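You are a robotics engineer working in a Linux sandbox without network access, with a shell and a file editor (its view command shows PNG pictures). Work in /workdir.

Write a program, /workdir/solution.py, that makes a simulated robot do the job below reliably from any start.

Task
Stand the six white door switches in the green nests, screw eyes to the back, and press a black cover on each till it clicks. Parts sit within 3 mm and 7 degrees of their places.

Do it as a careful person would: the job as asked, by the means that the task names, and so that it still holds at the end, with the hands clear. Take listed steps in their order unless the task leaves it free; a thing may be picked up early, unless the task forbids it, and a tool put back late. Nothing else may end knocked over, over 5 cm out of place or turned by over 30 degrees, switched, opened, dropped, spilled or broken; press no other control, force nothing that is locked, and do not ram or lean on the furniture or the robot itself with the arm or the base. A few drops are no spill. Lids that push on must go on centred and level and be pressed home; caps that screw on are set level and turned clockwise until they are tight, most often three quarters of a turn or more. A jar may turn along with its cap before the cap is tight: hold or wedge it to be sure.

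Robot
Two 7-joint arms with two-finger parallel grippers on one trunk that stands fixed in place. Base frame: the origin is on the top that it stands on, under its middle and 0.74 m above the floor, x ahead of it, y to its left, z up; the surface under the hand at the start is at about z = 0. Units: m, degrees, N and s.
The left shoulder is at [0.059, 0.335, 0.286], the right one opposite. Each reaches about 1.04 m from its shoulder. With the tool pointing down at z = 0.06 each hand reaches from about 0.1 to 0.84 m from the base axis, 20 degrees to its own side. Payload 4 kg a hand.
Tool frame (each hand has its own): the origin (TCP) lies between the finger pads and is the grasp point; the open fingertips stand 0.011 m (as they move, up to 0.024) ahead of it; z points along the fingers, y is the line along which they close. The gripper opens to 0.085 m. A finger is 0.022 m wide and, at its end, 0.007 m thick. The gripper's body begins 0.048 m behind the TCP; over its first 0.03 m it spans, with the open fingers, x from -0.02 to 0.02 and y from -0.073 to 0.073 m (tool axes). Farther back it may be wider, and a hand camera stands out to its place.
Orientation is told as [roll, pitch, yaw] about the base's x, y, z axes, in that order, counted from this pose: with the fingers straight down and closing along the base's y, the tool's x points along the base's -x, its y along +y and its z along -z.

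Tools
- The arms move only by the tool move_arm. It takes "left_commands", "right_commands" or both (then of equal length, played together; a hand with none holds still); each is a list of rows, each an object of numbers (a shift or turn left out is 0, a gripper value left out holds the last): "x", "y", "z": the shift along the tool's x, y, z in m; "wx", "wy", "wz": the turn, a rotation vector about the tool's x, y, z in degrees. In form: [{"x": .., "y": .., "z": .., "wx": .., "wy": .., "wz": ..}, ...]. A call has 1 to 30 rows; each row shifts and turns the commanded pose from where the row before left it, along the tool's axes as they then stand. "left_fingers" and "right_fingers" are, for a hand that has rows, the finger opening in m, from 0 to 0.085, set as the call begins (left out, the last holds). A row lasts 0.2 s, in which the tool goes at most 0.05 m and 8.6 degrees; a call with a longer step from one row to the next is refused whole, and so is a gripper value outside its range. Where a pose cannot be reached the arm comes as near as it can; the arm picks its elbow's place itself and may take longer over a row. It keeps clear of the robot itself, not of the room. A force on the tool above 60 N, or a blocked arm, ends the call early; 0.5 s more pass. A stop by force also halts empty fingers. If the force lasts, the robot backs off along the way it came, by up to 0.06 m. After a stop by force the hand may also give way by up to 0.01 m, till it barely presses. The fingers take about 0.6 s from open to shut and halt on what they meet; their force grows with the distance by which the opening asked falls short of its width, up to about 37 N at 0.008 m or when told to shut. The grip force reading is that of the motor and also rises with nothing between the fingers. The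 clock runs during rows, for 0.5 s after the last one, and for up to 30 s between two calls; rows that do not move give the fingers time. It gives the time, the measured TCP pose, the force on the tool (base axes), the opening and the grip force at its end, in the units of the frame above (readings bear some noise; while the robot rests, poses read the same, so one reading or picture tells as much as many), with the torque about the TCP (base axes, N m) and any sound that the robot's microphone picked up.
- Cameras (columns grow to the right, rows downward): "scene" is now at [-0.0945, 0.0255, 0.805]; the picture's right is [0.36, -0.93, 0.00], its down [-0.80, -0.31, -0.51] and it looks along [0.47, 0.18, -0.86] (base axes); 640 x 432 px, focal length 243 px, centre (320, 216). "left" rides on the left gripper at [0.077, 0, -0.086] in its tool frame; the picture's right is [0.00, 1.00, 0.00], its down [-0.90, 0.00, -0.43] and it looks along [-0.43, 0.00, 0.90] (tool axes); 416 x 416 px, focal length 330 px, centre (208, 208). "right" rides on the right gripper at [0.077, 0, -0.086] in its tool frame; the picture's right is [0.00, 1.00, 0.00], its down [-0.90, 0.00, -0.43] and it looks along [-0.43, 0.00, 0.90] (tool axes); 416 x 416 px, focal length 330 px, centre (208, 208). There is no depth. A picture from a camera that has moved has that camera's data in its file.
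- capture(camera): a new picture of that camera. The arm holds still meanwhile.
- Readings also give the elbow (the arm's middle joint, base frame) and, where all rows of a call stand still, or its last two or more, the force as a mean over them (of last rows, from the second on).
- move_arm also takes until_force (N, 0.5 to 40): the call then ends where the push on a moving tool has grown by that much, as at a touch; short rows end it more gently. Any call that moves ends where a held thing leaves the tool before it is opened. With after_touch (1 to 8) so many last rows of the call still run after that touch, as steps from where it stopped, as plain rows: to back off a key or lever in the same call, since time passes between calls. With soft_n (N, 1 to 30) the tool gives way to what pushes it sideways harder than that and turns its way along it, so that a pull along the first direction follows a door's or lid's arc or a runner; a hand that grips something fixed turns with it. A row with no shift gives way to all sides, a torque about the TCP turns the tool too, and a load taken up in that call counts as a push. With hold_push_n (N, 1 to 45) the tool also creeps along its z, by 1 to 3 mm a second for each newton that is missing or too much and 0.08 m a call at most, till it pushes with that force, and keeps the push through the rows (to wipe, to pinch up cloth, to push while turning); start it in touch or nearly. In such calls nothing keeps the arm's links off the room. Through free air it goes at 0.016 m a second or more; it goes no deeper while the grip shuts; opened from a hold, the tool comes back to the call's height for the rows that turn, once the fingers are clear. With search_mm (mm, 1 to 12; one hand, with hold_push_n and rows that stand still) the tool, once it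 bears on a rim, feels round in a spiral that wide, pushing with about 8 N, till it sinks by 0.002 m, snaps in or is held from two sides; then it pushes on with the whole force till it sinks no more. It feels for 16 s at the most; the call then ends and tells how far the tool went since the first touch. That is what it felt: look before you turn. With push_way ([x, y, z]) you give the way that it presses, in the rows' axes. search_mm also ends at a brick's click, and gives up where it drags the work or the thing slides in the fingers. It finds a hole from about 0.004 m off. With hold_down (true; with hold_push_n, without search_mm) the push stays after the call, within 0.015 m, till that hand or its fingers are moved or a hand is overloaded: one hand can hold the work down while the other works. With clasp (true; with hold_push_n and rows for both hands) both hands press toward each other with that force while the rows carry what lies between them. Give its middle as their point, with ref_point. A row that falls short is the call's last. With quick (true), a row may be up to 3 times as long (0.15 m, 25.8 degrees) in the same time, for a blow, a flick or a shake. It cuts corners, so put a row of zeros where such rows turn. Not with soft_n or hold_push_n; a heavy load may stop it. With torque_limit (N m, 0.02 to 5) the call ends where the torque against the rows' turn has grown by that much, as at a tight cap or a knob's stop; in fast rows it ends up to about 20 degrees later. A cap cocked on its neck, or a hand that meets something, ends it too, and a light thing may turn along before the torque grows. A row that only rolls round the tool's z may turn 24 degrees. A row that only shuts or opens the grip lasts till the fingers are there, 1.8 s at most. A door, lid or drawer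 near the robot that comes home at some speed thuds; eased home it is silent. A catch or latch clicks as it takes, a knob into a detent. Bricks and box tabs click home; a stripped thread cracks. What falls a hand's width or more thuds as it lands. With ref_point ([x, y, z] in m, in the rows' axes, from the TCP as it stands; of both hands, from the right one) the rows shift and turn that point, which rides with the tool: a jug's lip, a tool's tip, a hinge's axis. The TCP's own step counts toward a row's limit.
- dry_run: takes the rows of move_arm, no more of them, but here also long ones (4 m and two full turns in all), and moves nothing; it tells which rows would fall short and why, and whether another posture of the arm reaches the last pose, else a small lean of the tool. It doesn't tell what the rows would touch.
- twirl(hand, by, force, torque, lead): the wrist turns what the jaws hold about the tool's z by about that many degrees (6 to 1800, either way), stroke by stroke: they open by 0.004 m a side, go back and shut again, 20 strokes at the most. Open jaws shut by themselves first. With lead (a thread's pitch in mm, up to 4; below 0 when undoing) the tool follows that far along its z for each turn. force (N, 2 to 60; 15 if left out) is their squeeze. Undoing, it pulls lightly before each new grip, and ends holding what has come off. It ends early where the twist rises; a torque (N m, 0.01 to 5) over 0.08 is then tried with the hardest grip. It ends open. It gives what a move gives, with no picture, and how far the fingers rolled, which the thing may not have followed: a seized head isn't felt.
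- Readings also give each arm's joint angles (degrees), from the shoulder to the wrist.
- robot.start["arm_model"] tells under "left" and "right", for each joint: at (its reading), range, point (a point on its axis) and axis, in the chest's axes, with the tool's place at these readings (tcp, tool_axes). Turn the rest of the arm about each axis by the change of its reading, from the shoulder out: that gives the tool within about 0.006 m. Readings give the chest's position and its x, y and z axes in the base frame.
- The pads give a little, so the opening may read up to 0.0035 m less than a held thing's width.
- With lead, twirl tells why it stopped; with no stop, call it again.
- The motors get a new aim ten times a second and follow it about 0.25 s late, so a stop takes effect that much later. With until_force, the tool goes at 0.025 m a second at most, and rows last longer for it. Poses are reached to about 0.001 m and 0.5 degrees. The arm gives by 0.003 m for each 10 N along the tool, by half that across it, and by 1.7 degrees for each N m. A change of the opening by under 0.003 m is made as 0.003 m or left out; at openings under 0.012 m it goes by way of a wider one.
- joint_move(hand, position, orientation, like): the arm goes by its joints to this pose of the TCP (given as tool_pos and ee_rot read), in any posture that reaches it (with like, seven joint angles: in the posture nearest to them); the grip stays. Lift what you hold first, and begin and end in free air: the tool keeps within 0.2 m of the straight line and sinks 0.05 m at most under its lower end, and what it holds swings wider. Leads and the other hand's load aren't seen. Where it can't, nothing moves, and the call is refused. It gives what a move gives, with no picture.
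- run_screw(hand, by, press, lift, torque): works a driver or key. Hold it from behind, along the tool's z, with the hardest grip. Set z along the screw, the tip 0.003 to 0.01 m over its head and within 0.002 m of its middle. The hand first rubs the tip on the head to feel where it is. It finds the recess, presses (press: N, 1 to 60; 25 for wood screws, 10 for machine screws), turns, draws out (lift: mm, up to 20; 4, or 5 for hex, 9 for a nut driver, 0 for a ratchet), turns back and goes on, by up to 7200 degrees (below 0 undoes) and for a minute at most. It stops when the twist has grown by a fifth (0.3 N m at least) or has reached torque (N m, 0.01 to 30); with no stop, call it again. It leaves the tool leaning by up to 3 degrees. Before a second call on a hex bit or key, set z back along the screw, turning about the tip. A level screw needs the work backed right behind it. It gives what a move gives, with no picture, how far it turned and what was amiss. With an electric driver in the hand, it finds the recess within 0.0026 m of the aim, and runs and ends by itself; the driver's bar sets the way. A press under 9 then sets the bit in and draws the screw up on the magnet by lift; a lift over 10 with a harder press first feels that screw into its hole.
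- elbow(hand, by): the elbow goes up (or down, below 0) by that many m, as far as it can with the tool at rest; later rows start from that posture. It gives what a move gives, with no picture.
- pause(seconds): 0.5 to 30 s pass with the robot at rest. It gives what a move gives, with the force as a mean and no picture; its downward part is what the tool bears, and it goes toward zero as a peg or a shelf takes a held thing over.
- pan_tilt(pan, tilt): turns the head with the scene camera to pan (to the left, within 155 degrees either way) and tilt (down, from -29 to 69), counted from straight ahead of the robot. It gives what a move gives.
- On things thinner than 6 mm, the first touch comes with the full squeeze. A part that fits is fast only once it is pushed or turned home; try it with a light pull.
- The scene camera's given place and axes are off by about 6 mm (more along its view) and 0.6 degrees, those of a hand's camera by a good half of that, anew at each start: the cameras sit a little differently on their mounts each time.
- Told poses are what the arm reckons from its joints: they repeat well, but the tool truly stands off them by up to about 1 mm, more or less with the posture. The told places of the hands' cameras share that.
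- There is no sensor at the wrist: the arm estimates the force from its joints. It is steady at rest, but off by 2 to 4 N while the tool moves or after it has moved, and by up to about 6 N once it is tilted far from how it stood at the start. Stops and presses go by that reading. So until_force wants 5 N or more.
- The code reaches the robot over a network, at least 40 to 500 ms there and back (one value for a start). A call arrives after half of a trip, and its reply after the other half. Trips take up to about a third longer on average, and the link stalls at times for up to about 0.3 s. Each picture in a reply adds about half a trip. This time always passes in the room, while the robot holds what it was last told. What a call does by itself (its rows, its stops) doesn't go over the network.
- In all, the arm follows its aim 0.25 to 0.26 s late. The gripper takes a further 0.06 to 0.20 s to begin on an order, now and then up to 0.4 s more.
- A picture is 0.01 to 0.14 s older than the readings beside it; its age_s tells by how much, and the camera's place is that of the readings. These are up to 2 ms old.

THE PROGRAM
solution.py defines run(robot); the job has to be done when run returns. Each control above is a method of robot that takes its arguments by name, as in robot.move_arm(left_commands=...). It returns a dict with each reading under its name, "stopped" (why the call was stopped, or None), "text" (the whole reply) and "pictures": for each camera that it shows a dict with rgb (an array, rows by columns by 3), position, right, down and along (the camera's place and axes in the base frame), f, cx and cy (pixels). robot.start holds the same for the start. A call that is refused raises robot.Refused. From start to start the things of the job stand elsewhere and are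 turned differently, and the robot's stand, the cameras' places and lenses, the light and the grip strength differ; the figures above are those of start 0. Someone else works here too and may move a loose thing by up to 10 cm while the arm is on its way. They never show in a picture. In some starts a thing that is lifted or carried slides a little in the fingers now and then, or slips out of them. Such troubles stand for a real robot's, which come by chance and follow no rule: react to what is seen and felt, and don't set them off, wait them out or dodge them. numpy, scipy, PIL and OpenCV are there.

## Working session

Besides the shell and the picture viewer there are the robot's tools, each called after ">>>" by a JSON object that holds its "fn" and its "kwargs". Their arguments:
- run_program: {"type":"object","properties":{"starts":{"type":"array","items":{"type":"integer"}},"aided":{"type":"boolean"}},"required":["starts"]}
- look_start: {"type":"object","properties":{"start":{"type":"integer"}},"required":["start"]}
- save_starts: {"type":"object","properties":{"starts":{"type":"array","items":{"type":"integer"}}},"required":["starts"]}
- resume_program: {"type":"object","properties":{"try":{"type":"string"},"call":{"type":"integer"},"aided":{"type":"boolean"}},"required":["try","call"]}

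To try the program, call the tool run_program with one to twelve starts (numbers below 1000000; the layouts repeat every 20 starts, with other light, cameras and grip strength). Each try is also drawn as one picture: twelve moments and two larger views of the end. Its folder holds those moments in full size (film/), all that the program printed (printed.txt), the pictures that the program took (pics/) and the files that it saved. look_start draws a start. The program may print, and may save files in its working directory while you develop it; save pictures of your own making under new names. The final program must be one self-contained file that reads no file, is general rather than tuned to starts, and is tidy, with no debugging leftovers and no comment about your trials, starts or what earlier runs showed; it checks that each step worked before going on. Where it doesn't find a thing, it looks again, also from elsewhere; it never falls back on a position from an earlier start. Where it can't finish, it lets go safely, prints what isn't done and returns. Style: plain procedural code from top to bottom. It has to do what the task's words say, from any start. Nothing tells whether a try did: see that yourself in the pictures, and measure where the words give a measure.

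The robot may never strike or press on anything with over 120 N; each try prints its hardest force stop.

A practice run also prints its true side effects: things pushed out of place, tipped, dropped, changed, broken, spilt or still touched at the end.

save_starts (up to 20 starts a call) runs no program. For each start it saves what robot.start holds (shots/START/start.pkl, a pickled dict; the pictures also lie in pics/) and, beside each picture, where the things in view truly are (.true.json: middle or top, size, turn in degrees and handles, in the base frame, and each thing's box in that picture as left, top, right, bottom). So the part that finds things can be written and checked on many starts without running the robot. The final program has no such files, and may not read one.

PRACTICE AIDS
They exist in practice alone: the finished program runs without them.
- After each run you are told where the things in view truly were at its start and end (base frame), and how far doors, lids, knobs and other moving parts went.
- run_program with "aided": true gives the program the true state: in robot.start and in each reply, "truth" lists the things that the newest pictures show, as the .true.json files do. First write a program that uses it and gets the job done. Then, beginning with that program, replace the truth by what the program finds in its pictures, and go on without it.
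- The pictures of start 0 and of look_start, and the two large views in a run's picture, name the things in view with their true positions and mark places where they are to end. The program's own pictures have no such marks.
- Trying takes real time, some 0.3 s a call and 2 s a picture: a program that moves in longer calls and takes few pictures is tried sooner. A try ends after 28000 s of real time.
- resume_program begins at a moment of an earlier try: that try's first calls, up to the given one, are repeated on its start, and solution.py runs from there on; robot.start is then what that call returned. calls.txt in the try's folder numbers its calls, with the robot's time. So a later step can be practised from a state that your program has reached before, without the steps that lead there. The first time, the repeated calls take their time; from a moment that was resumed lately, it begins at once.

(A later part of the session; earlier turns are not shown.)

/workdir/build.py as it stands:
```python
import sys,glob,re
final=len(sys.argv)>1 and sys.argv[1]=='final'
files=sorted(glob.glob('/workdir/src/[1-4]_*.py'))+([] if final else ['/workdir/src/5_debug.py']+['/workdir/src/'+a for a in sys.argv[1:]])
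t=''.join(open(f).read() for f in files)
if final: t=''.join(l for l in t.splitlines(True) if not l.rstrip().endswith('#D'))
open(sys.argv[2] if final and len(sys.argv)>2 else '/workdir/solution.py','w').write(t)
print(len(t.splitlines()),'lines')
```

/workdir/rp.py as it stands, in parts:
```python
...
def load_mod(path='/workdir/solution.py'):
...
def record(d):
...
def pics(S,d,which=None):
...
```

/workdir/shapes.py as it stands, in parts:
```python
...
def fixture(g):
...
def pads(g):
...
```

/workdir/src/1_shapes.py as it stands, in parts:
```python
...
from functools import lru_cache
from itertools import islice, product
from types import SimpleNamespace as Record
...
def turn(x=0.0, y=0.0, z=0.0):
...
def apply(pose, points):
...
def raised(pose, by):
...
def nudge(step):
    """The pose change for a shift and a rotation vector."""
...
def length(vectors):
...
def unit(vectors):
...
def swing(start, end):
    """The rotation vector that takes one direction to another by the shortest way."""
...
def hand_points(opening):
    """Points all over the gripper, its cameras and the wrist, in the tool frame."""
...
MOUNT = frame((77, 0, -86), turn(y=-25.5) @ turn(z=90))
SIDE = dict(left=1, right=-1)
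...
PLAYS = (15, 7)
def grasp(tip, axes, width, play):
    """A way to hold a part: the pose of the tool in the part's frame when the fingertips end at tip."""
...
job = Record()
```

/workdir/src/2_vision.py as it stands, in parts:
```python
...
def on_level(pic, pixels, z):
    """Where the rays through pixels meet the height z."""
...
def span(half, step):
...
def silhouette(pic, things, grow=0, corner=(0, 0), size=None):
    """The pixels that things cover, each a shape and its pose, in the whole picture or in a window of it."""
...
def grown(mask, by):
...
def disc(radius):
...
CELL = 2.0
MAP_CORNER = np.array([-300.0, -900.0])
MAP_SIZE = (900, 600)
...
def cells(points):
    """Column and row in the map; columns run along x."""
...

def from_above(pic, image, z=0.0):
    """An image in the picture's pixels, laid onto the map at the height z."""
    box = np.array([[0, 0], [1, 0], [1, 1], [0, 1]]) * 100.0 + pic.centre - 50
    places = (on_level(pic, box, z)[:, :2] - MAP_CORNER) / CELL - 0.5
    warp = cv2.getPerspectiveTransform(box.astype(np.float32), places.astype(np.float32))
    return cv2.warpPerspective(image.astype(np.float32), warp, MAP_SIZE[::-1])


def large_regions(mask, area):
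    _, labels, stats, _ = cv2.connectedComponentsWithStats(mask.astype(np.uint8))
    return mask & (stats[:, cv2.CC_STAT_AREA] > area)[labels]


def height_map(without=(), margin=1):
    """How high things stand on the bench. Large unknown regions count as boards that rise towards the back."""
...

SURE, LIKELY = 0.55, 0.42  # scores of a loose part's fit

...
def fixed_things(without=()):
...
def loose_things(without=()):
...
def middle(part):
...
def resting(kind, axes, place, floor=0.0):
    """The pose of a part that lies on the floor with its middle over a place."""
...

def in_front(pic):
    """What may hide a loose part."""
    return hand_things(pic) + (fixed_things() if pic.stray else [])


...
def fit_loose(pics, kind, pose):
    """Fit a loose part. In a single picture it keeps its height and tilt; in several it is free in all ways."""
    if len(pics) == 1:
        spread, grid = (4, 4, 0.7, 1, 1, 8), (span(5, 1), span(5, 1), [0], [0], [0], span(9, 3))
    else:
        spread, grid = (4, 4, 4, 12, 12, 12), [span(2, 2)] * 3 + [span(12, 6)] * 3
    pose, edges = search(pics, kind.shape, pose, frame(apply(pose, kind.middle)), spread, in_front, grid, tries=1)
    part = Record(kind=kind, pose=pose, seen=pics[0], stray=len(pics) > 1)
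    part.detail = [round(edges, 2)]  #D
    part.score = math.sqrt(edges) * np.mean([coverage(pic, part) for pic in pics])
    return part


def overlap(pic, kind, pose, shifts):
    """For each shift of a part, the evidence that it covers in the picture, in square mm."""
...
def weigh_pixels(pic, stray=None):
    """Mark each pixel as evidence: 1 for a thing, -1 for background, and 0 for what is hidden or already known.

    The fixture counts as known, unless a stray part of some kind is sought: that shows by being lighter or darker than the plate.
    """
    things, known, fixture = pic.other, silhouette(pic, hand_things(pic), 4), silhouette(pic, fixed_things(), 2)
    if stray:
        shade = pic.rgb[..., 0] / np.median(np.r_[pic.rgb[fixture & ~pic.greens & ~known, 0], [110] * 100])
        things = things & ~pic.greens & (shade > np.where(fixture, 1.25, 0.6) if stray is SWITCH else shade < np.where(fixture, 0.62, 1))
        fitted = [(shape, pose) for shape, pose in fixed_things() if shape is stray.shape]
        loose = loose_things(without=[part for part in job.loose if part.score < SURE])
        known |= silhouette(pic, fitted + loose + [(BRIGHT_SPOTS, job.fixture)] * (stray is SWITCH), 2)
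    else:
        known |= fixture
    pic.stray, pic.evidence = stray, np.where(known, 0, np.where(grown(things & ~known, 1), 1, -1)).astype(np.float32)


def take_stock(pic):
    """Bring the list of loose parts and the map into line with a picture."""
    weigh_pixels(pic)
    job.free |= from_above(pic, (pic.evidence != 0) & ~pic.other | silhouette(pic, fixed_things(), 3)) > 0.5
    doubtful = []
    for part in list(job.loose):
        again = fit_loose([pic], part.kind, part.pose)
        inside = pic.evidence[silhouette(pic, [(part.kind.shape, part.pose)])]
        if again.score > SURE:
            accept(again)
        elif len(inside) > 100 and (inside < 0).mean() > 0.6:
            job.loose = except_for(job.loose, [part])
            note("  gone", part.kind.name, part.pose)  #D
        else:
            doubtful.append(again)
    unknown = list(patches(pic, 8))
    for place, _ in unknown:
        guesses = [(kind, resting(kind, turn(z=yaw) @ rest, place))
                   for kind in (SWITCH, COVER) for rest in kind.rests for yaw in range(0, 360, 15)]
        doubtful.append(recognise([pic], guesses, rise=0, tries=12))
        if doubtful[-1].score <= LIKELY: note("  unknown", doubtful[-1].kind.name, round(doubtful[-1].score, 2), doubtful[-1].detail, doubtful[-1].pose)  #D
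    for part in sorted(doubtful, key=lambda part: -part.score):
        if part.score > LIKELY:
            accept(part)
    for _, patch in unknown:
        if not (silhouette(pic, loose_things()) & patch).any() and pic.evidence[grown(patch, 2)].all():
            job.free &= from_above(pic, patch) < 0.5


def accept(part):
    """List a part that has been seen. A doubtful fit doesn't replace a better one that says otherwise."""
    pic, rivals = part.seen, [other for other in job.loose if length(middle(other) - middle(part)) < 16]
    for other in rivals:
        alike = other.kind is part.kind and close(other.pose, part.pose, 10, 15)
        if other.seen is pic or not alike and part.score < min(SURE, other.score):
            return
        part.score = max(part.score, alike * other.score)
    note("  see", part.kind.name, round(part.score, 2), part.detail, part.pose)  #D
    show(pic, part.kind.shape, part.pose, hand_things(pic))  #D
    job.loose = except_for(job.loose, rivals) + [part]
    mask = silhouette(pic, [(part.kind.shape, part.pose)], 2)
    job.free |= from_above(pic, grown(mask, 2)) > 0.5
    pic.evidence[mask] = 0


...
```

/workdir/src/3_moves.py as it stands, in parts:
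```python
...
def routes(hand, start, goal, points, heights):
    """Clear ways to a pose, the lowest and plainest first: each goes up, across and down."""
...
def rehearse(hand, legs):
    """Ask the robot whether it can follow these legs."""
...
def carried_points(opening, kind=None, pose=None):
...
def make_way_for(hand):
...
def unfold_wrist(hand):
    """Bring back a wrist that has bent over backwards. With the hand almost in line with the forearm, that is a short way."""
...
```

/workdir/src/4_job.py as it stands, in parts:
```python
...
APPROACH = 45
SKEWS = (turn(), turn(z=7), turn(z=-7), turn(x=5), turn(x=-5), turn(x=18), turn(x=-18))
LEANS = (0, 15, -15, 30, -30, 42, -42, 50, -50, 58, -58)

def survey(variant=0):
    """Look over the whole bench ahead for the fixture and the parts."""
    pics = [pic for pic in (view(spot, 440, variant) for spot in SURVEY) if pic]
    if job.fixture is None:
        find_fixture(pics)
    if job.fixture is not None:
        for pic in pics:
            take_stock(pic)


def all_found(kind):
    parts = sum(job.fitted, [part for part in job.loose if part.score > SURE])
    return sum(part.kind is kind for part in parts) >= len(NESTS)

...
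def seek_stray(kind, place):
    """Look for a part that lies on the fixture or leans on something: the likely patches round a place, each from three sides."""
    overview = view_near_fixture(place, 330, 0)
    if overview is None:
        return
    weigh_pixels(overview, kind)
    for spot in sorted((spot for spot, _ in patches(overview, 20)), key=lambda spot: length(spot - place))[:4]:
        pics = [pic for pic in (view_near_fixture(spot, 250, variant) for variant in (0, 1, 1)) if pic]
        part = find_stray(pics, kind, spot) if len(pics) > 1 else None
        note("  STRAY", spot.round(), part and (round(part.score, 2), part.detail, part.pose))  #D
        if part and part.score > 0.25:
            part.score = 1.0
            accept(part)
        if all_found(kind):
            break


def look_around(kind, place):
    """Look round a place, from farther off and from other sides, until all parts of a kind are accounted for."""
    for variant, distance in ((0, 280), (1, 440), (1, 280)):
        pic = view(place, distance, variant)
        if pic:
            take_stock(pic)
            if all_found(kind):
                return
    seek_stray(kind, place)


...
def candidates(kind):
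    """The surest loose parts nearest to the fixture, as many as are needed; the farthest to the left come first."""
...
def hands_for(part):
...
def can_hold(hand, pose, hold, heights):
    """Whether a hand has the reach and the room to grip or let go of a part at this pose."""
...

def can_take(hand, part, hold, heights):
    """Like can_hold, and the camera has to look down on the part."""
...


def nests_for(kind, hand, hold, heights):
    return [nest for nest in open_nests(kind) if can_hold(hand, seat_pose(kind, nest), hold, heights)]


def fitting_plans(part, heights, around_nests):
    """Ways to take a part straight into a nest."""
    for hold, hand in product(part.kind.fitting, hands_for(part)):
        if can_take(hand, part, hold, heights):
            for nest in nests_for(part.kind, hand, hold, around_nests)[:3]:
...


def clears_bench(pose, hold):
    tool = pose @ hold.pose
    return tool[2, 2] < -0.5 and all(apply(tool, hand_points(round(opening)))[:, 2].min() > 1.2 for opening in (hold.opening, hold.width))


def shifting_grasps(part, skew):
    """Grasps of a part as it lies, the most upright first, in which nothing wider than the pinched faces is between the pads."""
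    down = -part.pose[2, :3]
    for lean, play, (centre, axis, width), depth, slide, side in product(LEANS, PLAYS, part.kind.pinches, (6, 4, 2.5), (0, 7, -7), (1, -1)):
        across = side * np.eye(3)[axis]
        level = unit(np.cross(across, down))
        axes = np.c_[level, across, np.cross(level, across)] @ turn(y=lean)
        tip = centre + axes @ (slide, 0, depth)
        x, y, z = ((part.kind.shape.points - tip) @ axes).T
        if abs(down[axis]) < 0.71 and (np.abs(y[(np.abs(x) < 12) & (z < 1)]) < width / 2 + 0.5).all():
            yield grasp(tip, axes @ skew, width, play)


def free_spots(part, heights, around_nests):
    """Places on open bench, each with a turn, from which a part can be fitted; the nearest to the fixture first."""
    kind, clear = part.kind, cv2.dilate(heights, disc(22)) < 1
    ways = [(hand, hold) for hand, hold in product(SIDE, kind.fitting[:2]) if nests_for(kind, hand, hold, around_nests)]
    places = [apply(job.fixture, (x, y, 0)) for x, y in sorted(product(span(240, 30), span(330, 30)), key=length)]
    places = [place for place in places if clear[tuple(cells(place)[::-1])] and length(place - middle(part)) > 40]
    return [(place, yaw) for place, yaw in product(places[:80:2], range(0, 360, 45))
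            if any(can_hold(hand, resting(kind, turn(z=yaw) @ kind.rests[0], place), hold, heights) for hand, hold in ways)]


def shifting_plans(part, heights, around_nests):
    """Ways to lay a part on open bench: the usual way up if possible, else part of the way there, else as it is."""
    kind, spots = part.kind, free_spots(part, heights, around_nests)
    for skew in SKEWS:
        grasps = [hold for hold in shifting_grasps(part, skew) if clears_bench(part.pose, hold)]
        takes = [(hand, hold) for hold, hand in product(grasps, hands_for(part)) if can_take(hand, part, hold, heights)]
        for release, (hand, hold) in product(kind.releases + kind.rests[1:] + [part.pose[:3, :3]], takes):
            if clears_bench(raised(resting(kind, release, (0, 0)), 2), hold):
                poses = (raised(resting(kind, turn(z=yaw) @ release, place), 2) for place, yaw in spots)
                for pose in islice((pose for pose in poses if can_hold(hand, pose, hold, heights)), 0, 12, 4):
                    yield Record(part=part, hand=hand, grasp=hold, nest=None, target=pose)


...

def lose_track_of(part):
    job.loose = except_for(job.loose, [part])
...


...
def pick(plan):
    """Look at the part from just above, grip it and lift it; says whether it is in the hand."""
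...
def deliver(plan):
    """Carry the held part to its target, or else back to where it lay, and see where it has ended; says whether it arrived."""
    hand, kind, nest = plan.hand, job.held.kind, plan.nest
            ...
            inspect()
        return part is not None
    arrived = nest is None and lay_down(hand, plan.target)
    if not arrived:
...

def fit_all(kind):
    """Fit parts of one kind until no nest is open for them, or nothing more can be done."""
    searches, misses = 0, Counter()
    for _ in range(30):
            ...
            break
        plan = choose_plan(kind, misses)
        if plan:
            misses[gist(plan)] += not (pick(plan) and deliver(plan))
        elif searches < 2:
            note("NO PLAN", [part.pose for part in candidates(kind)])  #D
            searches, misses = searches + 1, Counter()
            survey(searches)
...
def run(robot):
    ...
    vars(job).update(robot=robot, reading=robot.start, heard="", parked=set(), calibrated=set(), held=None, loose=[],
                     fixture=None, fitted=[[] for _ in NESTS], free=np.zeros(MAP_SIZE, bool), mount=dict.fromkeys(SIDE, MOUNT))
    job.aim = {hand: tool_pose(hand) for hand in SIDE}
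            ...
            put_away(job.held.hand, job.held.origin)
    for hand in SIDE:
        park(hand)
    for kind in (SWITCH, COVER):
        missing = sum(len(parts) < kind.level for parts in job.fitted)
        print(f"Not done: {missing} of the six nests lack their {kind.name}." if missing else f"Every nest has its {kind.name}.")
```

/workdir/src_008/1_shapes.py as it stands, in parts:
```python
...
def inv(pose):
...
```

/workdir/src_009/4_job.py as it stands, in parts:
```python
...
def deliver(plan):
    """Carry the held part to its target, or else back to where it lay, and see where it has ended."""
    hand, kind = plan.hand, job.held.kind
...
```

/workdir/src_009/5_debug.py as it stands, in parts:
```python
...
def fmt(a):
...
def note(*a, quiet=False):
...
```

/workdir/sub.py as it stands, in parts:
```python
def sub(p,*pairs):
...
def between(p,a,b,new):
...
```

```bash
cd /workdir && python3 - <<'E'
from sub import *
sub('src/1_shapes.py',('from itertools import islice, product','from itertools import cycle, islice, product'))
between('src/2_vision.py','def from_above','def large_regions','''def map_warp(pic, z):
    """The homography from the picture to the map, for things at the height z."""
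    box = np.array([[0, 0], [1, 0], [1, 1], [0, 1]]) * 100.0 + pic.centre - 50
    places = (on_level(pic, box, z)[:, :2] - MAP_CORNER) / CELL - 0.5
    return cv2.getPerspectiveTransform(box.astype(np.float32), places.astype(np.float32))


def from_above(pic, mask, z=0.0):
    return cv2.warpPerspective(mask.astype(np.float32), map_warp(pic, z), MAP_SIZE[::-1])


def clutter_pixels(pic):
    """Where the picture shows things that have nothing to do with the job."""
    clutter = job.clutter.astype(np.uint8)
    return np.any([cv2.warpPerspective(clutter, inv(map_warp(pic, z)), tuple(pic.size)) for z in (0, 15, 30)], 0)


''')
sub('src/2_vision.py',
("SURE, LIKELY = 0.55, 0.42  # scores of a loose part's fit","SURE, LIKELY, FAINT = 0.55, 0.42, 0.25  # scores of a loose part's fit"),
('def in_front(pic):','''def settled(kind, pose):
    """The nearest pose in which a part rests on the bench."""
    up = max((rest[2] for rest in kind.rests), key=lambda up: up @ pose[2, :3])
    return resting(kind, (pose @ nudge(np.r_[0, 0, 0, swing(up, pose[2, :3])]))[:3, :3], apply(pose, kind.middle))


def in_front(pic):'''),
('''    """Fit a loose part. In a single picture it keeps its height and tilt; in several it is free in all ways."""
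    if len(pics) == 1:
        spread, grid = (4, 4, 0.7, 1, 1, 8), (span(5, 1), span(5, 1), [0], [0], [0], span(9, 3))
    else:
        spread, grid = (4, 4, 4, 12, 12, 12), [span(2, 2)] * 3 + [span(12, 6)] * 3
''','''    """Fit a loose part. In a single picture it is taken to rest on the bench; in several it is a stray, free in all ways."""
    stray = len(pics) > 1
    if stray:
        spread, grid = (4, 4, 4, 12, 12, 12), [span(2, 2)] * 3 + [span(12, 6)] * 3
    else:
        spread, grid = (4, 4, 0.7, 1, 1, 8), (span(5, 1), span(5, 1), [0], [0], [0], span(9, 3))
'''),
('stray=len(pics) > 1)','stray=stray)'),
('''for pic in pics])
    return part
''','''for pic in pics])
    part.detail += [round(apply(pose, kind.shape.hull)[:, 2].min(), 1)]  #D
    part.pose = pose if stray else settled(kind, pose)
    return part
'''),
('''silhouette(pic, fixed_things(), 2)
    if stray:''','''silhouette(pic, fixed_things(), 2)
    known |= things & clutter_pixels(pic) & ~silhouette(pic, loose_things(), 4)
    if stray:'''),
('def take_stock(pic):','def take_stock(pic, usual_way_up=False):'),
('''        again = fit_loose([pic], part.kind, part.pose)
''','''        again = fit_loose([pic], part.kind, settled(part.kind, part.pose))
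'''),
('''        else:
            doubtful.append(again)
''','''        elif not part.stray:
            doubtful.append(again)
'''),
('''        guesses = [(kind, resting(kind, turn(z=yaw) @ rest, place))
                   for kind in (SWITCH, COVER) for rest in kind.rests for yaw in range(0, 360, 15)]
''','''        guesses = [(kind, resting(kind, turn(z=yaw) @ rest, place)) for kind in (SWITCH, COVER)
                   for rest in (kind.rests[:1] if usual_way_up else kind.rests) for yaw in range(0, 360, 15)]
'''),
('''        if part.score > LIKELY:
            accept(part)
''','''        if part.score > FAINT:
            accept(part)
'''),
('''"""List a part that has been seen. A doubtful fit doesn't replace a better one that says otherwise."""''',
 '''"""List a part that has been seen. A doubtful fit doesn't replace a better one that says otherwise; a faint one can only confirm."""'''),
('''        part.score = max(part.score, alike * other.score)
''','''        part.score = max(part.score, alike * other.score)
    if part.score < LIKELY:
        return
'''))
sub('src/4_job.py',
('''        for pic in pics:
            take_stock(pic)

''','''        for pic in pics:
            take_stock(pic, usual_way_up=variant == 0)
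        note("SURVEY", [(part.kind.name, round(part.score, 2)) for part in job.loose])  #D
        if not job.clutter.any() and all_found(SWITCH) and all_found(COVER):
            job.clutter = grown(~job.free & (sum(from_above(pic, pic.evidence > 0) for pic in pics) > 0.5), 2)

'''),
('"""Look over the whole bench ahead for the fixture and the parts."""','"""Look over the whole bench ahead for the fixture and the parts. Once all are found, whatever else is there is clutter."""'),
('part.score > 0.25','part.score > FAINT'))
between('src/4_job.py','def clears_bench','def lose_track_of','''def clears_bench(pose, hold):
    tool = pose @ hold.pose
    return tool[2, 2] < -0.5 and all(apply(tool, hand_points(round(opening)))[:, 2].min() > 1.2 for opening in (hold.opening, hold.width))


def released(kind, axes, place=(0, 0)):
    return raised(resting(kind, axes, place), 2)


def shifting_grasps(kind, pose, skew):
    """Grasps of a part as it lies, the most upright first, in which nothing wider than the pinched faces is between the pads."""
    down = -pose[2, :3]
    for lean, play, (centre, axis, width), (slide, depth), side in product(LEANS, PLAYS, kind.pinches, BITES, (1, -1)):
        across = side * np.eye(3)[axis]
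        level = unit(np.cross(across, down))
        axes = np.c_[level, across, np.cross(level, across)] @ turn(y=lean)
        tip = centre + axes @ (slide, 0, depth)
        x, y, z = ((kind.shape.points - tip) @ axes).T
        if abs(down[axis]) < 0.71 and (np.abs(y[(np.abs(x) < 12) & (z < 1)]) < width / 2 + 0.5).all():
            hold = grasp(tip, axes @ skew, width, play)
            if looks_down(pose, hold) and clears_bench(pose, hold):
                yield hold


def onward_ways(kind, rest, around_nests):
    """Hands and grasps with which a part that lies this way up can go on: into a nest, or to the usual way up."""
    if rest is kind.rests[0]:
        return [(hand, hold) for hand, hold in product(SIDE, kind.fitting[:2]) if nests_for(kind, hand, hold, around_nests)]
    grasps = (hold for hold in shifting_grasps(kind, resting(kind, rest, (0, 0)), turn())
              if any(clears_bench(released(kind, release), hold) for release in kind.releases))
    return list(product(SIDE, islice(grasps, 2)))


def free_spots(part, rest, ways, heights):
    """Places on open bench, each with a turn, at which a part can be taken in one of the ways; the nearest to the fixture first."""
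    clear = cv2.dilate(heights, disc(22)) < 1
    places = [apply(job.fixture, (x, y, 0)) for x, y in sorted(product(span(240, 30), span(330, 30)), key=length)]
    places = [place for place in places if clear[tuple(cells(place)[::-1])] and length(place - middle(part)) > 40]
    for place, yaw in product(places[:80:2], range(0, 360, 45)):
        if any(can_hold(hand, resting(part.kind, turn(z=yaw) @ rest, place), hold, heights) for hand, hold in ways):
            yield place, yaw


def shifting_plans(part, heights, around_nests):
    """Ways to lay a part on open bench: the usual way up if possible, else part of the way there, and a stray even as it is."""
    kind, usual = part.kind, part.kind.rests[0]
    stages = [(usual, kind.releases)] + [(rest, [rest]) for rest in kind.rests[1:]] + [(usual, [part.pose[:3, :3]])] * part.stray
    for skew in SKEWS:
        takes = [(hand, hold) for hold, hand in product(shifting_grasps(kind, part.pose, skew), hands_for(part))
                 if can_hold(hand, part.pose, hold, heights)]
        for rest, releases in stages if takes else []:
            spots = cycle(free_spots(part, rest, onward_ways(kind, rest, around_nests), heights))
            for release, (hand, hold) in product(releases, takes):
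                if clears_bench(released(kind, release), hold):
                    targets = (released(kind, turn(z=yaw) @ release, place) for place, yaw in islice(spots, 24))
                    for target in islice((pose for pose in targets if can_hold(hand, pose, hold, heights)), 1):
                        yield Record(part=part, hand=hand, grasp=hold, nest=None, target=target)


def gist(plan):
    """What tells one plan from another when tries are counted."""
    where = tuple(np.rint(middle(plan.part) / 30)) if plan.nest is None else plan.nest
    return plan.hand, where, tuple(np.rint(10 * plan.grasp.pose[:3, 0]))


def workable(plan, heights):
    """Whether the whole way of a plan is clear and in reach."""
    hand, hold = plan.hand, plan.grasp
    take, put = plan.part.pose @ hold.pose, plan.target @ hold.pose
    over, load = raised(take, APPROACH), carried_points(hold.width, plan.part.kind, inv(hold.pose))
    fetch = next(routes(hand, job.aim[hand], over, carried_points(hold.opening), heights), None)
    bring = fetch and next(routes(hand, over, raised(put, APPROACH), load, heights), None)
    if not bring:
        return False
    make_way_for(hand)
    return rehearse(hand, fetch + [[take], [over]] + bring + [[put]])


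def choose_plan(kind, tries):
    """The first workable plan that hasn't been tried twice: into a nest if possible, else to a better place. Strays come first."""
    around_nests = height_map(without=[parts[0] for parts in job.fitted if parts and kind is COVER])
    options = product(((fitting_plans, 1), (shifting_plans, 0)), candidates(kind))
    for (plans, margin), part in sorted(options, key=lambda option: not option[1].stray):
        heights, spent = height_map([part], margin), tries.copy()
        for plan in islice((plan for plan in plans(part, heights, around_nests) if spent[gist(plan)] < 2), 40):
            if workable(plan, heights):
                note("PLAN", kind.name, plan.hand, "nest", plan.nest, "part", part.pose, "tool", part.pose @ plan.grasp.pose, "to", plan.target, plan.grasp.width, plan.grasp.opening, "lean", round(math.degrees(math.acos(-(part.pose @ plan.grasp.pose)[2, 2]))), round(math.degrees(math.acos(-(plan.target @ plan.grasp.pose)[2, 2]))))  #D
                return plan
            spent[gist(plan)] += 1
    return None


''')
between('src/4_job.py','def can_take','def nests_for','''def looks_down(pose, hold):
    """Whether the hand's camera would see a part from above."""
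    return (pose @ hold.pose @ MOUNT)[2, 2] < -0.64


''')
sub('src/4_job.py',
('if can_take(hand, part, hold, heights):','if looks_down(part.pose, hold) and can_hold(hand, part.pose, hold, heights):'),
('LEANS = (','BITES = ((0, 6), (7, 6), (-7, 6), (0, 2.5), (7, 3.5), (-7, 3.5), (9.5, 2), (-9.5, 2))\nLEANS = ('),
('''and see where it has ended; says whether it arrived."""''','''and see where it has ended."""'''),
('''        return part is not None
''','''        return
'''),
('''    look_around(kind, place)
    return arrived
''','''    look_around(kind, place)
'''),
('''    searches, misses = 0, Counter()''','''    searches, tries = 0, Counter()'''),
('''        plan = choose_plan(kind, misses)
        if plan:
            misses[gist(plan)] += not (pick(plan) and deliver(plan))
''','''        for hand in SIDE:
            if job.reading[hand + "_joint angles"][5] < -15:
                unfold_wrist(hand)
        plan = choose_plan(kind, tries)
        if plan:
            tries[gist(plan)] += 1
            if pick(plan):
                deliver(plan)
'''),
('searches, misses = searches + 1, Counter()','searches, tries = searches + 1, Counter()'),
('''free=np.zeros(MAP_SIZE, bool), mount=dict.fromkeys(SIDE, MOUNT))''','''mount=dict.fromkeys(SIDE, MOUNT),
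                     free=np.zeros(MAP_SIZE, bool), clutter=np.zeros(MAP_SIZE, bool))'''))
E
python3 build.py; cat > t_sur.py <<'E'
# the first survey, replayed from records
from rp import *
import glob,time
from multiprocessing import Pool
def one(d):
    S=load_mod(); S.show=lambda *a:None; rec=record(d)
    first=int(next(l for l in open(d+'/log.txt') if ' PLAN ' in l).split()[0])
    P=[p for n,p in pics(S,d,range(first)).items() if p.opening>80][:6]
    vars(S.job).update(fixture=None,fitted=[[] for _ in range(6)],loose=[],free=np.zeros(S.MAP_SIZE,bool),clutter=np.zeros(S.MAP_SIZE,bool))
    it=iter(P); S.view=lambda *a:next(it,None); L=[]; S.note=lambda *a,**k:L.append(a)
    t=time.time(); S.survey()
    sc={k.name:sorted((round(float(p.score),2) for p in S.job.loose if p.kind is k)) for k in (S.SWITCH,S.COVER)}
    unk=sorted((float(a[2]) for a in L if a[0]=='  unknown'),reverse=True)[:2]
    odd=[(p.kind.name,round(float(p.score),2),S.middle(p).round()) for p in S.job.loose if p.score<0.62 or len(sc[p.kind.name])>6 and S.length(S.middle(p)-S.job.fixture[:3,3])>300]
    im=np.dstack([S.job.free*120,S.job.clutter*0,S.job.clutter*200]).astype(np.uint8); im[...,1]=np.clip(S.height_map()*4,0,255)*S.job.free
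    return '%s n %d %d min %.2f %.2f unk %s clutter %d %.0fs %s'%(d[5:],len(sc['switch']),len(sc['cover']),sc['switch'][0],sc['cover'][0],unk,S.job.clutter.any(),time.time()-t,S.fmt(odd)),np.rot90(im[250:850,130:530])[:,::-1]
if __name__=='__main__':
    ds=sorted(sum((glob.glob(a) for a in sys.argv[1:]),[]))
    R=Pool(2).map(one,ds,1)
    for r in R: print(r[0])
    ims=[r[1] for r in R[-6:]]; cv2.imwrite('v/a.png',np.vstack([np.hstack(ims[:3]),np.hstack(ims[3:])]))
E
OMP_NUM_THREADS=1 timeout 570 python3 t_sur.py 'runs/008*' 'runs/009*' 'runs/010*' 'runs/011*'
```

```text
1501 lines
008_start10 n 6 6 min 0.77 0.68 unk [0.32, 0.27] clutter 1 9s []
008_start11 n 6 6 min 0.79 0.70 unk [0.35, 0.33] clutter 1 12s []
008_start12 n 6 6 min 0.75 0.71 unk [0.33, 0.26] clutter 1 10s []
008_start13 n 6 6 min 0.76 0.76 unk [0.36, 0.35] clutter 1 11s []
008_start14 n 6 6 min 0.77 0.75 unk [0.27, 0.25] clutter 1 9s []
008_start15 n 6 6 min 0.74 0.73 unk [0.35, 0.33] clutter 1 11s []
008_start2 n 6 6 min 0.77 0.72 unk [0.38, 0.35] clutter 1 11s []
008_start4 n 6 6 min 0.76 0.75 unk [0.38, 0.32] clutter 1 10s []
008_start6 n 6 6 min 0.72 0.68 unk [0.39, 0.3] clutter 1 9s []
008_start7 n 6 6 min 0.74 0.77 unk [0.32, 0.32] clutter 1 12s []
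008_start8 n 6 6 min 0.73 0.73 unk [0.34, 0.33] clutter 1 10s []
008_start9 n 6 6 min 0.74 0.70 unk [0.31, 0.21] clutter 1 11s []
009_start16 n 5 6 min 0.73 0.76 unk [0.38, 0.31] clutter 0 13s []
009_start17 n 6 6 min 0.76 0.75 unk [0.4, 0.29] clutter 1 13s []
009_start18 n 6 6 min 0.75 0.75 unk [0.35, 0.34] clutter 1 13s []
009_start19 n 5 6 min 0.78 0.77 unk [0.42, 0.3] clutter 0 11s []
009_start21 n 6 6 min 0.75 0.71 unk [0.32, 0.3] clutter 1 11s []
009_start27 n 6 6 min 0.76 0.76 unk [0.34, 0.3] clutter 1 10s []
009_start28 n 6 6 min 0.75 0.76 unk [0.4, 0.39] clutter 1 12s []
009_start29 n 6 6 min 0.79 0.71 unk [0.26, 0.25] clutter 1 10s []
009_start31 n 6 6 min 0.74 0.66 unk [0.4, 0.34] clutter 1 11s []
009_start33 n 7 6 min 0.44 0.71 unk [0.41, 0.25] clutter 1 14s [[switch 0.44 (329 -263 14)]]
009_start34 n 6 6 min 0.73 0.77 unk [0.28, 0.27] clutter 1 11s []
009_start35 n 6 6 min 0.79 0.73 unk [0.39, 0.35] clutter 1 12s []
010_start100 n 6 6 min 0.78 0.71 unk [0.37, 0.33] clutter 1 13s []
010_start102 n 6 6 min 0.75 0.72 unk [0.39, 0.39] clutter 1 13s []
010_start105 n 6 6 min 0.77 0.67 unk [0.38, 0.32] clutter 1 15s []
010_start107 n 6 6 min 0.74 0.76 unk [0.33, 0.3] clutter 1 11s []
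010_start109 n 6 6 min 0.78 0.68 unk [0.26, 0.26] clutter 1 9s []
010_start111 n 6 6 min 0.76 0.73 unk [0.38, 0.36] clutter 1 10s []
010_start114 n 6 6 min 0.77 0.77 unk [0.27, 0.27] clutter 1 9s []
010_start117 n 6 6 min 0.76 0.75 unk [0.38, 0.28] clutter 1 9s []
011_start120 n 6 6 min 0.77 0.70 unk [0.32, 0.3] clutter 1 10s []
011_start123 n 6 6 min 0.71 0.62 unk [0.29, 0.25] clutter 1 10s [[cover 0.62 (235 303 6)]]
011_start126 n 6 6 min 0.71 0.74 unk [0.4, 0.37] clutter 1 10s []
011_start128 n 6 6 min 0.77 0.72 unk [0.39, 0.34] clutter 1 10s []
011_start133 n 6 6 min 0.74 0.72 unk [0.34, 0.3] clutter 1 10s []
011_start136 n 6 6 min 0.77 0.75 unk [0.31, 0.3] clutter 1 10s []
```

```bash
cd /workdir && ls && wc -l src/*.py && cat src/1_shapes.py
```

```text
build.py
geo.py
hm.py
lg.sh
lib0.py
pics
rp.py
runs
sf2.py
sf3.py
sf4.py
sf5.py
sf6.py
shapefit.py
shapes.py
sheet.py
shots
shw.py
solution.py
src
src_008
src_009
start0
sub.py
t1.py
t_cal.py
t_drops.py
t_ds.py
t_ev.py
t_hand.py
t_hand2.py
t_hand3.py
t_j.py
t_nest.py
t_nest2.py
t_plan.py
t_pre.py
t_pre2.py
t_rec.py
t_sp.py
t_sp2.py
t_state.py
t_stats.py
t_stock.py
t_stray.py
t_sur.py
t_under.py
t_x.py
tri.py
v
zoom.py
  273 src/1_shapes.py
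  515 src/2_vision.py
  214 src/3_moves.py
  420 src/4_job.py
   79 src/5_debug.py
   30 src/x_collect.py
   27 src/x_drop.py
   12 src/x_flip.py
 1570 total
"""Stand six door switches in the nests of the fixture and press a cover on each.

Lengths are in mm and angles in degrees. A pose is a 4 x 4 matrix, in the base frame unless said otherwise.
Things are found by fitting the edges of their known shapes to the pictures of the hand cameras.
"""
import math
from collections import Counter
from contextlib import suppress
from functools import lru_cache
from itertools import cycle, islice, product
from types import SimpleNamespace as Record

import cv2
import numpy as np
from numpy.linalg import inv
from scipy.spatial import KDTree
from scipy.spatial.transform import Rotation


# ---------------------------------------------------------------- poses

def turn(x=0.0, y=0.0, z=0.0):
    return Rotation.from_euler("xyz", [x, y, z], degrees=True).as_matrix()


def frame(place=(0, 0, 0), axes=None):
    pose = np.eye(4)
    pose[:3, 3] = place
    if axes is not None:
        pose[:3, :3] = axes
    return pose


def apply(pose, points):
    return np.asarray(points, float) @ pose[:3, :3].T + pose[:3, 3]


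def raised(pose, by):
    return frame((0, 0, by)) @ pose


def nudge(step):
    """The pose change for a shift and a rotation vector."""
    return frame(step[:3], Rotation.from_rotvec(step[3:], degrees=True).as_matrix())


def gap(start, end):
    """The shift and the rotation vector from one pose to another, in the axes of the first."""
    change = inv(start) @ end
    return np.r_[change[:3, 3], Rotation.from_matrix(change[:3, :3]).as_rotvec(degrees=True)]


def close(one, other, mm, degrees):
    step = gap(one, other)
    return length(step[:3]) <= mm and length(step[3:]) <= degrees


def length(vectors):
    return np.linalg.norm(vectors, axis=-1)


def unit(vectors):
    return vectors / np.maximum(length(vectors), 1e-9)[..., None]


def swing(start, end):
    """The rotation vector that takes one direction to another by the shortest way."""
    axis = np.cross(start, end)
    return unit(axis) * math.degrees(math.atan2(length(axis), np.dot(start, end)))


# ---------------------------------------------------------------- shapes

UP = np.array([0.0, 0.0, 1.0])


def rect(x0, x1, half):
    return np.array([[x0, -half], [x1, -half], [x1, half], [x0, half]], float)


def arc(x, y, radius, start=0, end=337.5, count=16):
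    angles = np.radians(np.linspace(start, end, count))
    return np.c_[x + radius * np.cos(angles), y + radius * np.sin(angles)]


def at_height(outline, z):
    return np.c_[outline, np.full(len(outline), float(z))]


def solid(outline, z0, z1, upper=None, show=("bottom", "top", "side"), skip=lambda a, b: False, hollow=0.0):
    """A convex piece over an anticlockwise outline, hollow from below to some depth.

    An edge is its two ends and the normals of its two faces; show and skip say which edges can be seen in a picture.
    """
    low, high = at_height(outline, z0), at_height(outline if upper is None else upper, z1)
    side = unit(np.cross(np.roll(low, -1, 0) - low, high - low))
    edges = []
    for i in range(len(low)):
        kinds = dict(bottom=(low[i - 1], low[i], -UP, side[i - 1]), top=(high[i - 1], high[i], UP, side[i - 1]),
                     side=(low[i], high[i], side[i - 1], side[i]))
        edges += [kinds[name] for name in show if not skip(*kinds[name][:2])]
    planes = np.r_[np.c_[side, (side * low).sum(1)], [[0, 0, 1, z1], [0, 0, -1, -z0 - hollow]]]
    return Record(edges=edges, planes=[planes], corners=[np.r_[low, high]])


def rim(outline, z, facing=UP):
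    """The outline of a hole in a level face."""
    points = at_height(outline, z)
    return Record(edges=[(points[i - 1], points[i], facing, 0 * UP) for i in range(len(points))], planes=[], corners=[])


def moved(piece, pose):
    axes, place = pose[:3, :3], pose[:3, 3]
    return Record(edges=[(apply(pose, a), apply(pose, b), axes @ m, axes @ n) for a, b, m, n in piece.edges],
                  planes=[np.c_[p[:, :3] @ axes.T, p[:, 3] + p[:, :3] @ axes.T @ place] for p in piece.planes],
                  corners=[apply(pose, corners) for corners in piece.corners])


def shape_of(pieces, spacing):
    """Join pieces into a shape: points along its edges, and its convex bodies as planes and as corners."""
    rows = []
    for a, b, m, n in (edge for piece in pieces for edge in piece.edges):
        count = max(1, round(length(b - a) / spacing))
        rows += [np.r_[a + (b - a) * (i + 0.5) / count, unit(b - a), m, n] for i in range(count)]
    rows = np.array(rows)
    corners = [c for piece in pieces for c in piece.corners]
    return Record(points=rows[:, :3], ways=rows[:, 3:6], normals=(rows[:, 6:9], rows[:, 9:]), corners=corners,
                  planes=[p for piece in pieces for p in piece.planes], hull=np.vstack(corners))


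NESTS = [frame((x, y, 0)) for x in (37, -37) for y in (54, 0, -54)]
PLATE = rect(-71.4, 79.6, 87.5)
PLATE_TOP = 10.0
PIN = solid(arc(23.7, 0, 4.25), 21, 34.3, show=["top"])


def fixture_shape():
    """The origin is on the bench under the middle of the six pockets; x points to the pins that bear the eyes."""
    nest = [solid(rect(-17.8, 17.8, 12), PLATE_TOP, 26, skip=lambda a, b: min(a[0], b[0]) > 0 and a[2] < 25),
            rim(rect(-13.8, 13.8, 8.9), 26),
            solid(rect(17.8, 30, 12), PLATE_TOP, 21, skip=lambda a, b: max(a[0], b[0]) < 19), PIN]
    plate = solid(PLATE, 0, PLATE_TOP, show=["top", "side"])
    return shape_of([plate] + [moved(piece, place) for place in NESTS for piece in nest], 2.0)


def switch_shape():
    """The origin is under the middle of the body; x points to the screw eye and z along the plunger."""
    flange = np.r_[[[-13.2, -8.7]], arc(21.9, 0, 8.7, -90, 90, 13), [[-13.2, 8.7]]]
    return shape_of([
        solid(rect(-11.5, 0.9, 6.8), 0, 24.5, show=["bottom", "side"], skip=lambda a, b: a[0] > 0 and b[2] > 20),
        solid(rect(0.88, 0.9, 6.8), 0, 6.5, show=["side"], skip=lambda a, b: a[0] < 0.89),
        solid(rect(0.9, 3.8, 6.8), 8.2, 24.5, show=[]),
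        solid(rect(3.8, 11.5, 6.8), 6.5, 24.5, show=["bottom", "side"], skip=lambda a, b: a[0] < 4 and b[2] > 20),
        solid(flange, 24.5, 26),
        rim(arc(22.4, 0, 3.5), 26),
        rim(arc(22.4, 0, 3.5), 24.5, -UP),
        rim(rect(4.2, 10.2, 5.2), 6.5, -UP),
        solid(rect(-11.9, 8.9, 7.2), 26, 27.3, show=["top"]),
        solid(arc(-4.6, 0, 2.6), 27.3, 38.5)], 1.0)


def cover_shape():
    """The origin is under the middle; x points to the hole and z along the boot."""
    square_end = np.r_[arc(-20.4, 6.6, 4.2, 90, 180, 5), arc(-20.4, -6.6, 4.2, 180, 270, 5), [[0.4, -10.8], [0.4, 10.8]]]
    round_end = np.r_[[[0.4, -10.8]], arc(13.9, 0, 10.8, -90, 90, 13), [[0.4, 10.8]]]
    return shape_of([
        solid(square_end, 0, 5.6, skip=lambda a, b: min(a[0], b[0]) > 0, hollow=4.5),
        solid(round_end, 0, 6.8, skip=lambda a, b: max(a[0], b[0]) < 1 and a[2] < 1, hollow=4.5),
        rim(np.r_[[[-21.6, -7.8]], arc(13.9, 0, 7.8, -90, 90, 9), [[-21.6, 7.8]]], 0, -UP),
        rim(arc(-13.6, 0, 4.8), 4.5, -UP),
        rim(arc(14.2, 0, 3.7), 4.5, -UP),
        rim(arc(13.8, 0, 4.8), 6.8),
        solid(arc(-13.6, 0, 10.7), 5.6, 9, show=[]),
        solid(arc(-13.6, 0, 10.7), 9, 15.4, arc(-13.6, 0, 5.65), show=["bottom", "side"]),
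        solid(arc(-13.6, 0, 4.9), 15.4, 18.7, show=["top", "side"])], 1.0)


def fingertip(opening):
    """How far the fingertips stand ahead of the TCP."""
    return math.sqrt(57.15 ** 2 - (opening / 2 - 5.5) ** 2) - 32.4


@lru_cache(None)
def pads_shape(opening):
    """The two finger pads, in the tool frame."""
    tip, inner, outer = fingertip(opening), opening / 2 + 0.2, opening / 2 + 6.85
    root = tip - 37.4
    outline = np.r_[[[-10.9, root], [10.9, root]], arc(6, tip - 4.9, 4.9, 0, 90, 4), arc(-6, tip - 4.9, 4.9, 90, 180, 4)]
    pieces = []
    for side in (1, -1):
        pad = solid(outline, *sorted((side * inner, side * outer)),
                    skip=lambda a, b: min(a[0], b[0]) < (10.8 if a[2] == b[2] == side * outer else 0 if a[2] != b[2] else -99))
        seam = side * (inner + 1.5)
        pad.edges.append((np.array([10.9, root, seam]), np.array([10.9, tip - 4.9, seam]), np.eye(3)[0], 0 * UP))
        pieces.append(moved(pad, frame(axes=turn(90))))
    return shape_of(pieces, 1.0)


def finger_pieces(opening):
    """Bodies that enclose the fingers, their links and the palm, in the tool frame."""
    tip, y = fingertip(opening), opening / 2
    knuckle = 60 + 13 * math.sin(opening / 54)
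    outlines = [([(y, tip - 38), (y + 7.2, tip - 38), (y + 7.2, tip), (y, tip)], 11),
                ([(y + 7, tip - 40), (y + 15, tip - 40), (y + 13.5, tip - 6), (y + 7, tip - 6)], 8),
                ([(6, -85), (45, -92), (knuckle, -78), (y + 31, tip - 44), (y + 10, tip - 36), (y, tip - 42)], 20)]
    across = frame(axes=[[0, 0, 1], [1, 0, 0], [0, 1, 0]])
    finger = [moved(solid(np.array(outline, float), -half, half), across) for outline, half in outlines]
    return finger + [moved(piece, frame(axes=turn(z=180))) for piece in finger] + [solid(rect(-20, 20, 26), -100, -48)]


@lru_cache(None)
def fingers_shape(opening):
    return shape_of(finger_pieces(opening), 4.0)


@lru_cache(None)
def hand_points(opening):
    """Points all over the gripper, its cameras and the wrist, in the tool frame."""
    rest = [solid(arc(0, 0, 41), -250, -98), solid(arc(0, 0, 52), -360, -250),
            solid(rect(35, 97, 18), -125, -82), solid(rect(30, 80, 48), -172, -135)]
    fingers = fingers_shape(opening)
    return np.r_[fingers.points, fingers.hull, shape_of(rest, 10.0).points]


# ---------------------------------------------------------------- what is known of the robot and the parts

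DOWN = np.diag([-1.0, 1.0, -1.0])
MOUNT = frame((77, 0, -86), turn(y=-25.5) @ turn(z=90))
SIDE = dict(left=1, right=-1)
SHOULDER = {hand: np.array([60.0, 330.0 * side, 286.0]) for hand, side in SIDE.items()}
WRIST = np.array([0.0, 0.0, -309.0])
PARKING = dict(left=40, right=0)
OPEN = 85
PLAYS = (15, 7)


def grasp(tip, axes, width, play):
    """A way to hold a part: the pose of the tool in the part's frame when the fingertips end at tip."""
    return Record(pose=frame(tip - axes[:, 2] * fingertip(width), axes), width=width, opening=round(width + play))


def fitting_grasps(leans, tip_x, tip_z, width):
    """Grasps that close along a part's y, with the wrist leaning along its x and the camera on either side."""
    return [grasp(np.array([tip_x(lean), 0, tip_z + 11 * abs(math.sin(math.radians(lean)))]),
                  turn(y=lean) @ DOWN @ turn(z=flip), width, play) for play, flip, lean in product(PLAYS, (0, 180), leans)]


FIXTURE = fixture_shape()
BRIGHT_SPOTS = shape_of([solid(rect(-69, -59.4, 35.5), 9, PLATE_TOP)] + [moved(PIN, nest) for nest in NESTS]
                        + [solid(arc(x, y, 4.2), PLATE_TOP, 14) for x, y in product((-62.4, 70.6), (-80.5, 80.5))], 10.0)
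NEST_TOP = shape_of([solid(rect(-10, 26, 6), 35, 36)], 10.0)

# level: how many parts a nest holds with this one; shade: the range of its brightness in a picture;
# seat: its pose in the nest; hover: the height over that at which it is still free to move sideways;
# rests: how it can lie on the bench, the usual way first; releases: tilts from which it settles in the usual way;
# fitting: grasps to fit it with; pinches: middle, axis and width of the pairs of faces by which it can be shifted.
SWITCH = Record(name="switch", level=1, shade=(60, math.inf), shape=switch_shape(), middle=np.array([2.0, 0, 17]),
                seat=frame((0.4, 0, PLATE_TOP)), hover=21,
                rests=[turn(y=43), turn(y=-94), turn(x=95), turn(x=-95), turn(y=160)],
                releases=[turn(y=43), turn(y=5), turn(y=65)],
                fitting=fitting_grasps((-15, -24, -33, -43, -5), lambda lean: 0.5, 17.8, 17.6),
                pinches=[((0.5, 0, 25), 1, 17.6), ((-9, 0, 25), 1, 17.6), ((14, 0, 25), 1, 17.6), ((8.7, 0, 25), 0, 43.8),
                         ((-5, 0, 5), 1, 13.6), ((0, 0, 12), 0, 23)])
COVER = Record(name="cover", level=2, shade=(0, 110), shape=cover_shape(), middle=np.array([-2.0, 0, 6]),
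               seat=frame((9.2, 0, 33)), hover=19,
               rests=[turn(), turn(x=100), turn(x=-100), turn(y=162)],
               releases=[turn(), turn(x=25), turn(x=-25), turn(y=58), turn(y=-58)],
               fitting=fitting_grasps((0, -10, 10), lambda lean: -3 - 0.15 * lean, 1.4, 22.4),
               pinches=[((-3, 0, 4), 1, 22.4), ((0, 0, 4), 0, 49.5), ((-14, 0, 4), 1, 22.4), ((10, 0, 4), 1, 22.4)])

job = Record()
```

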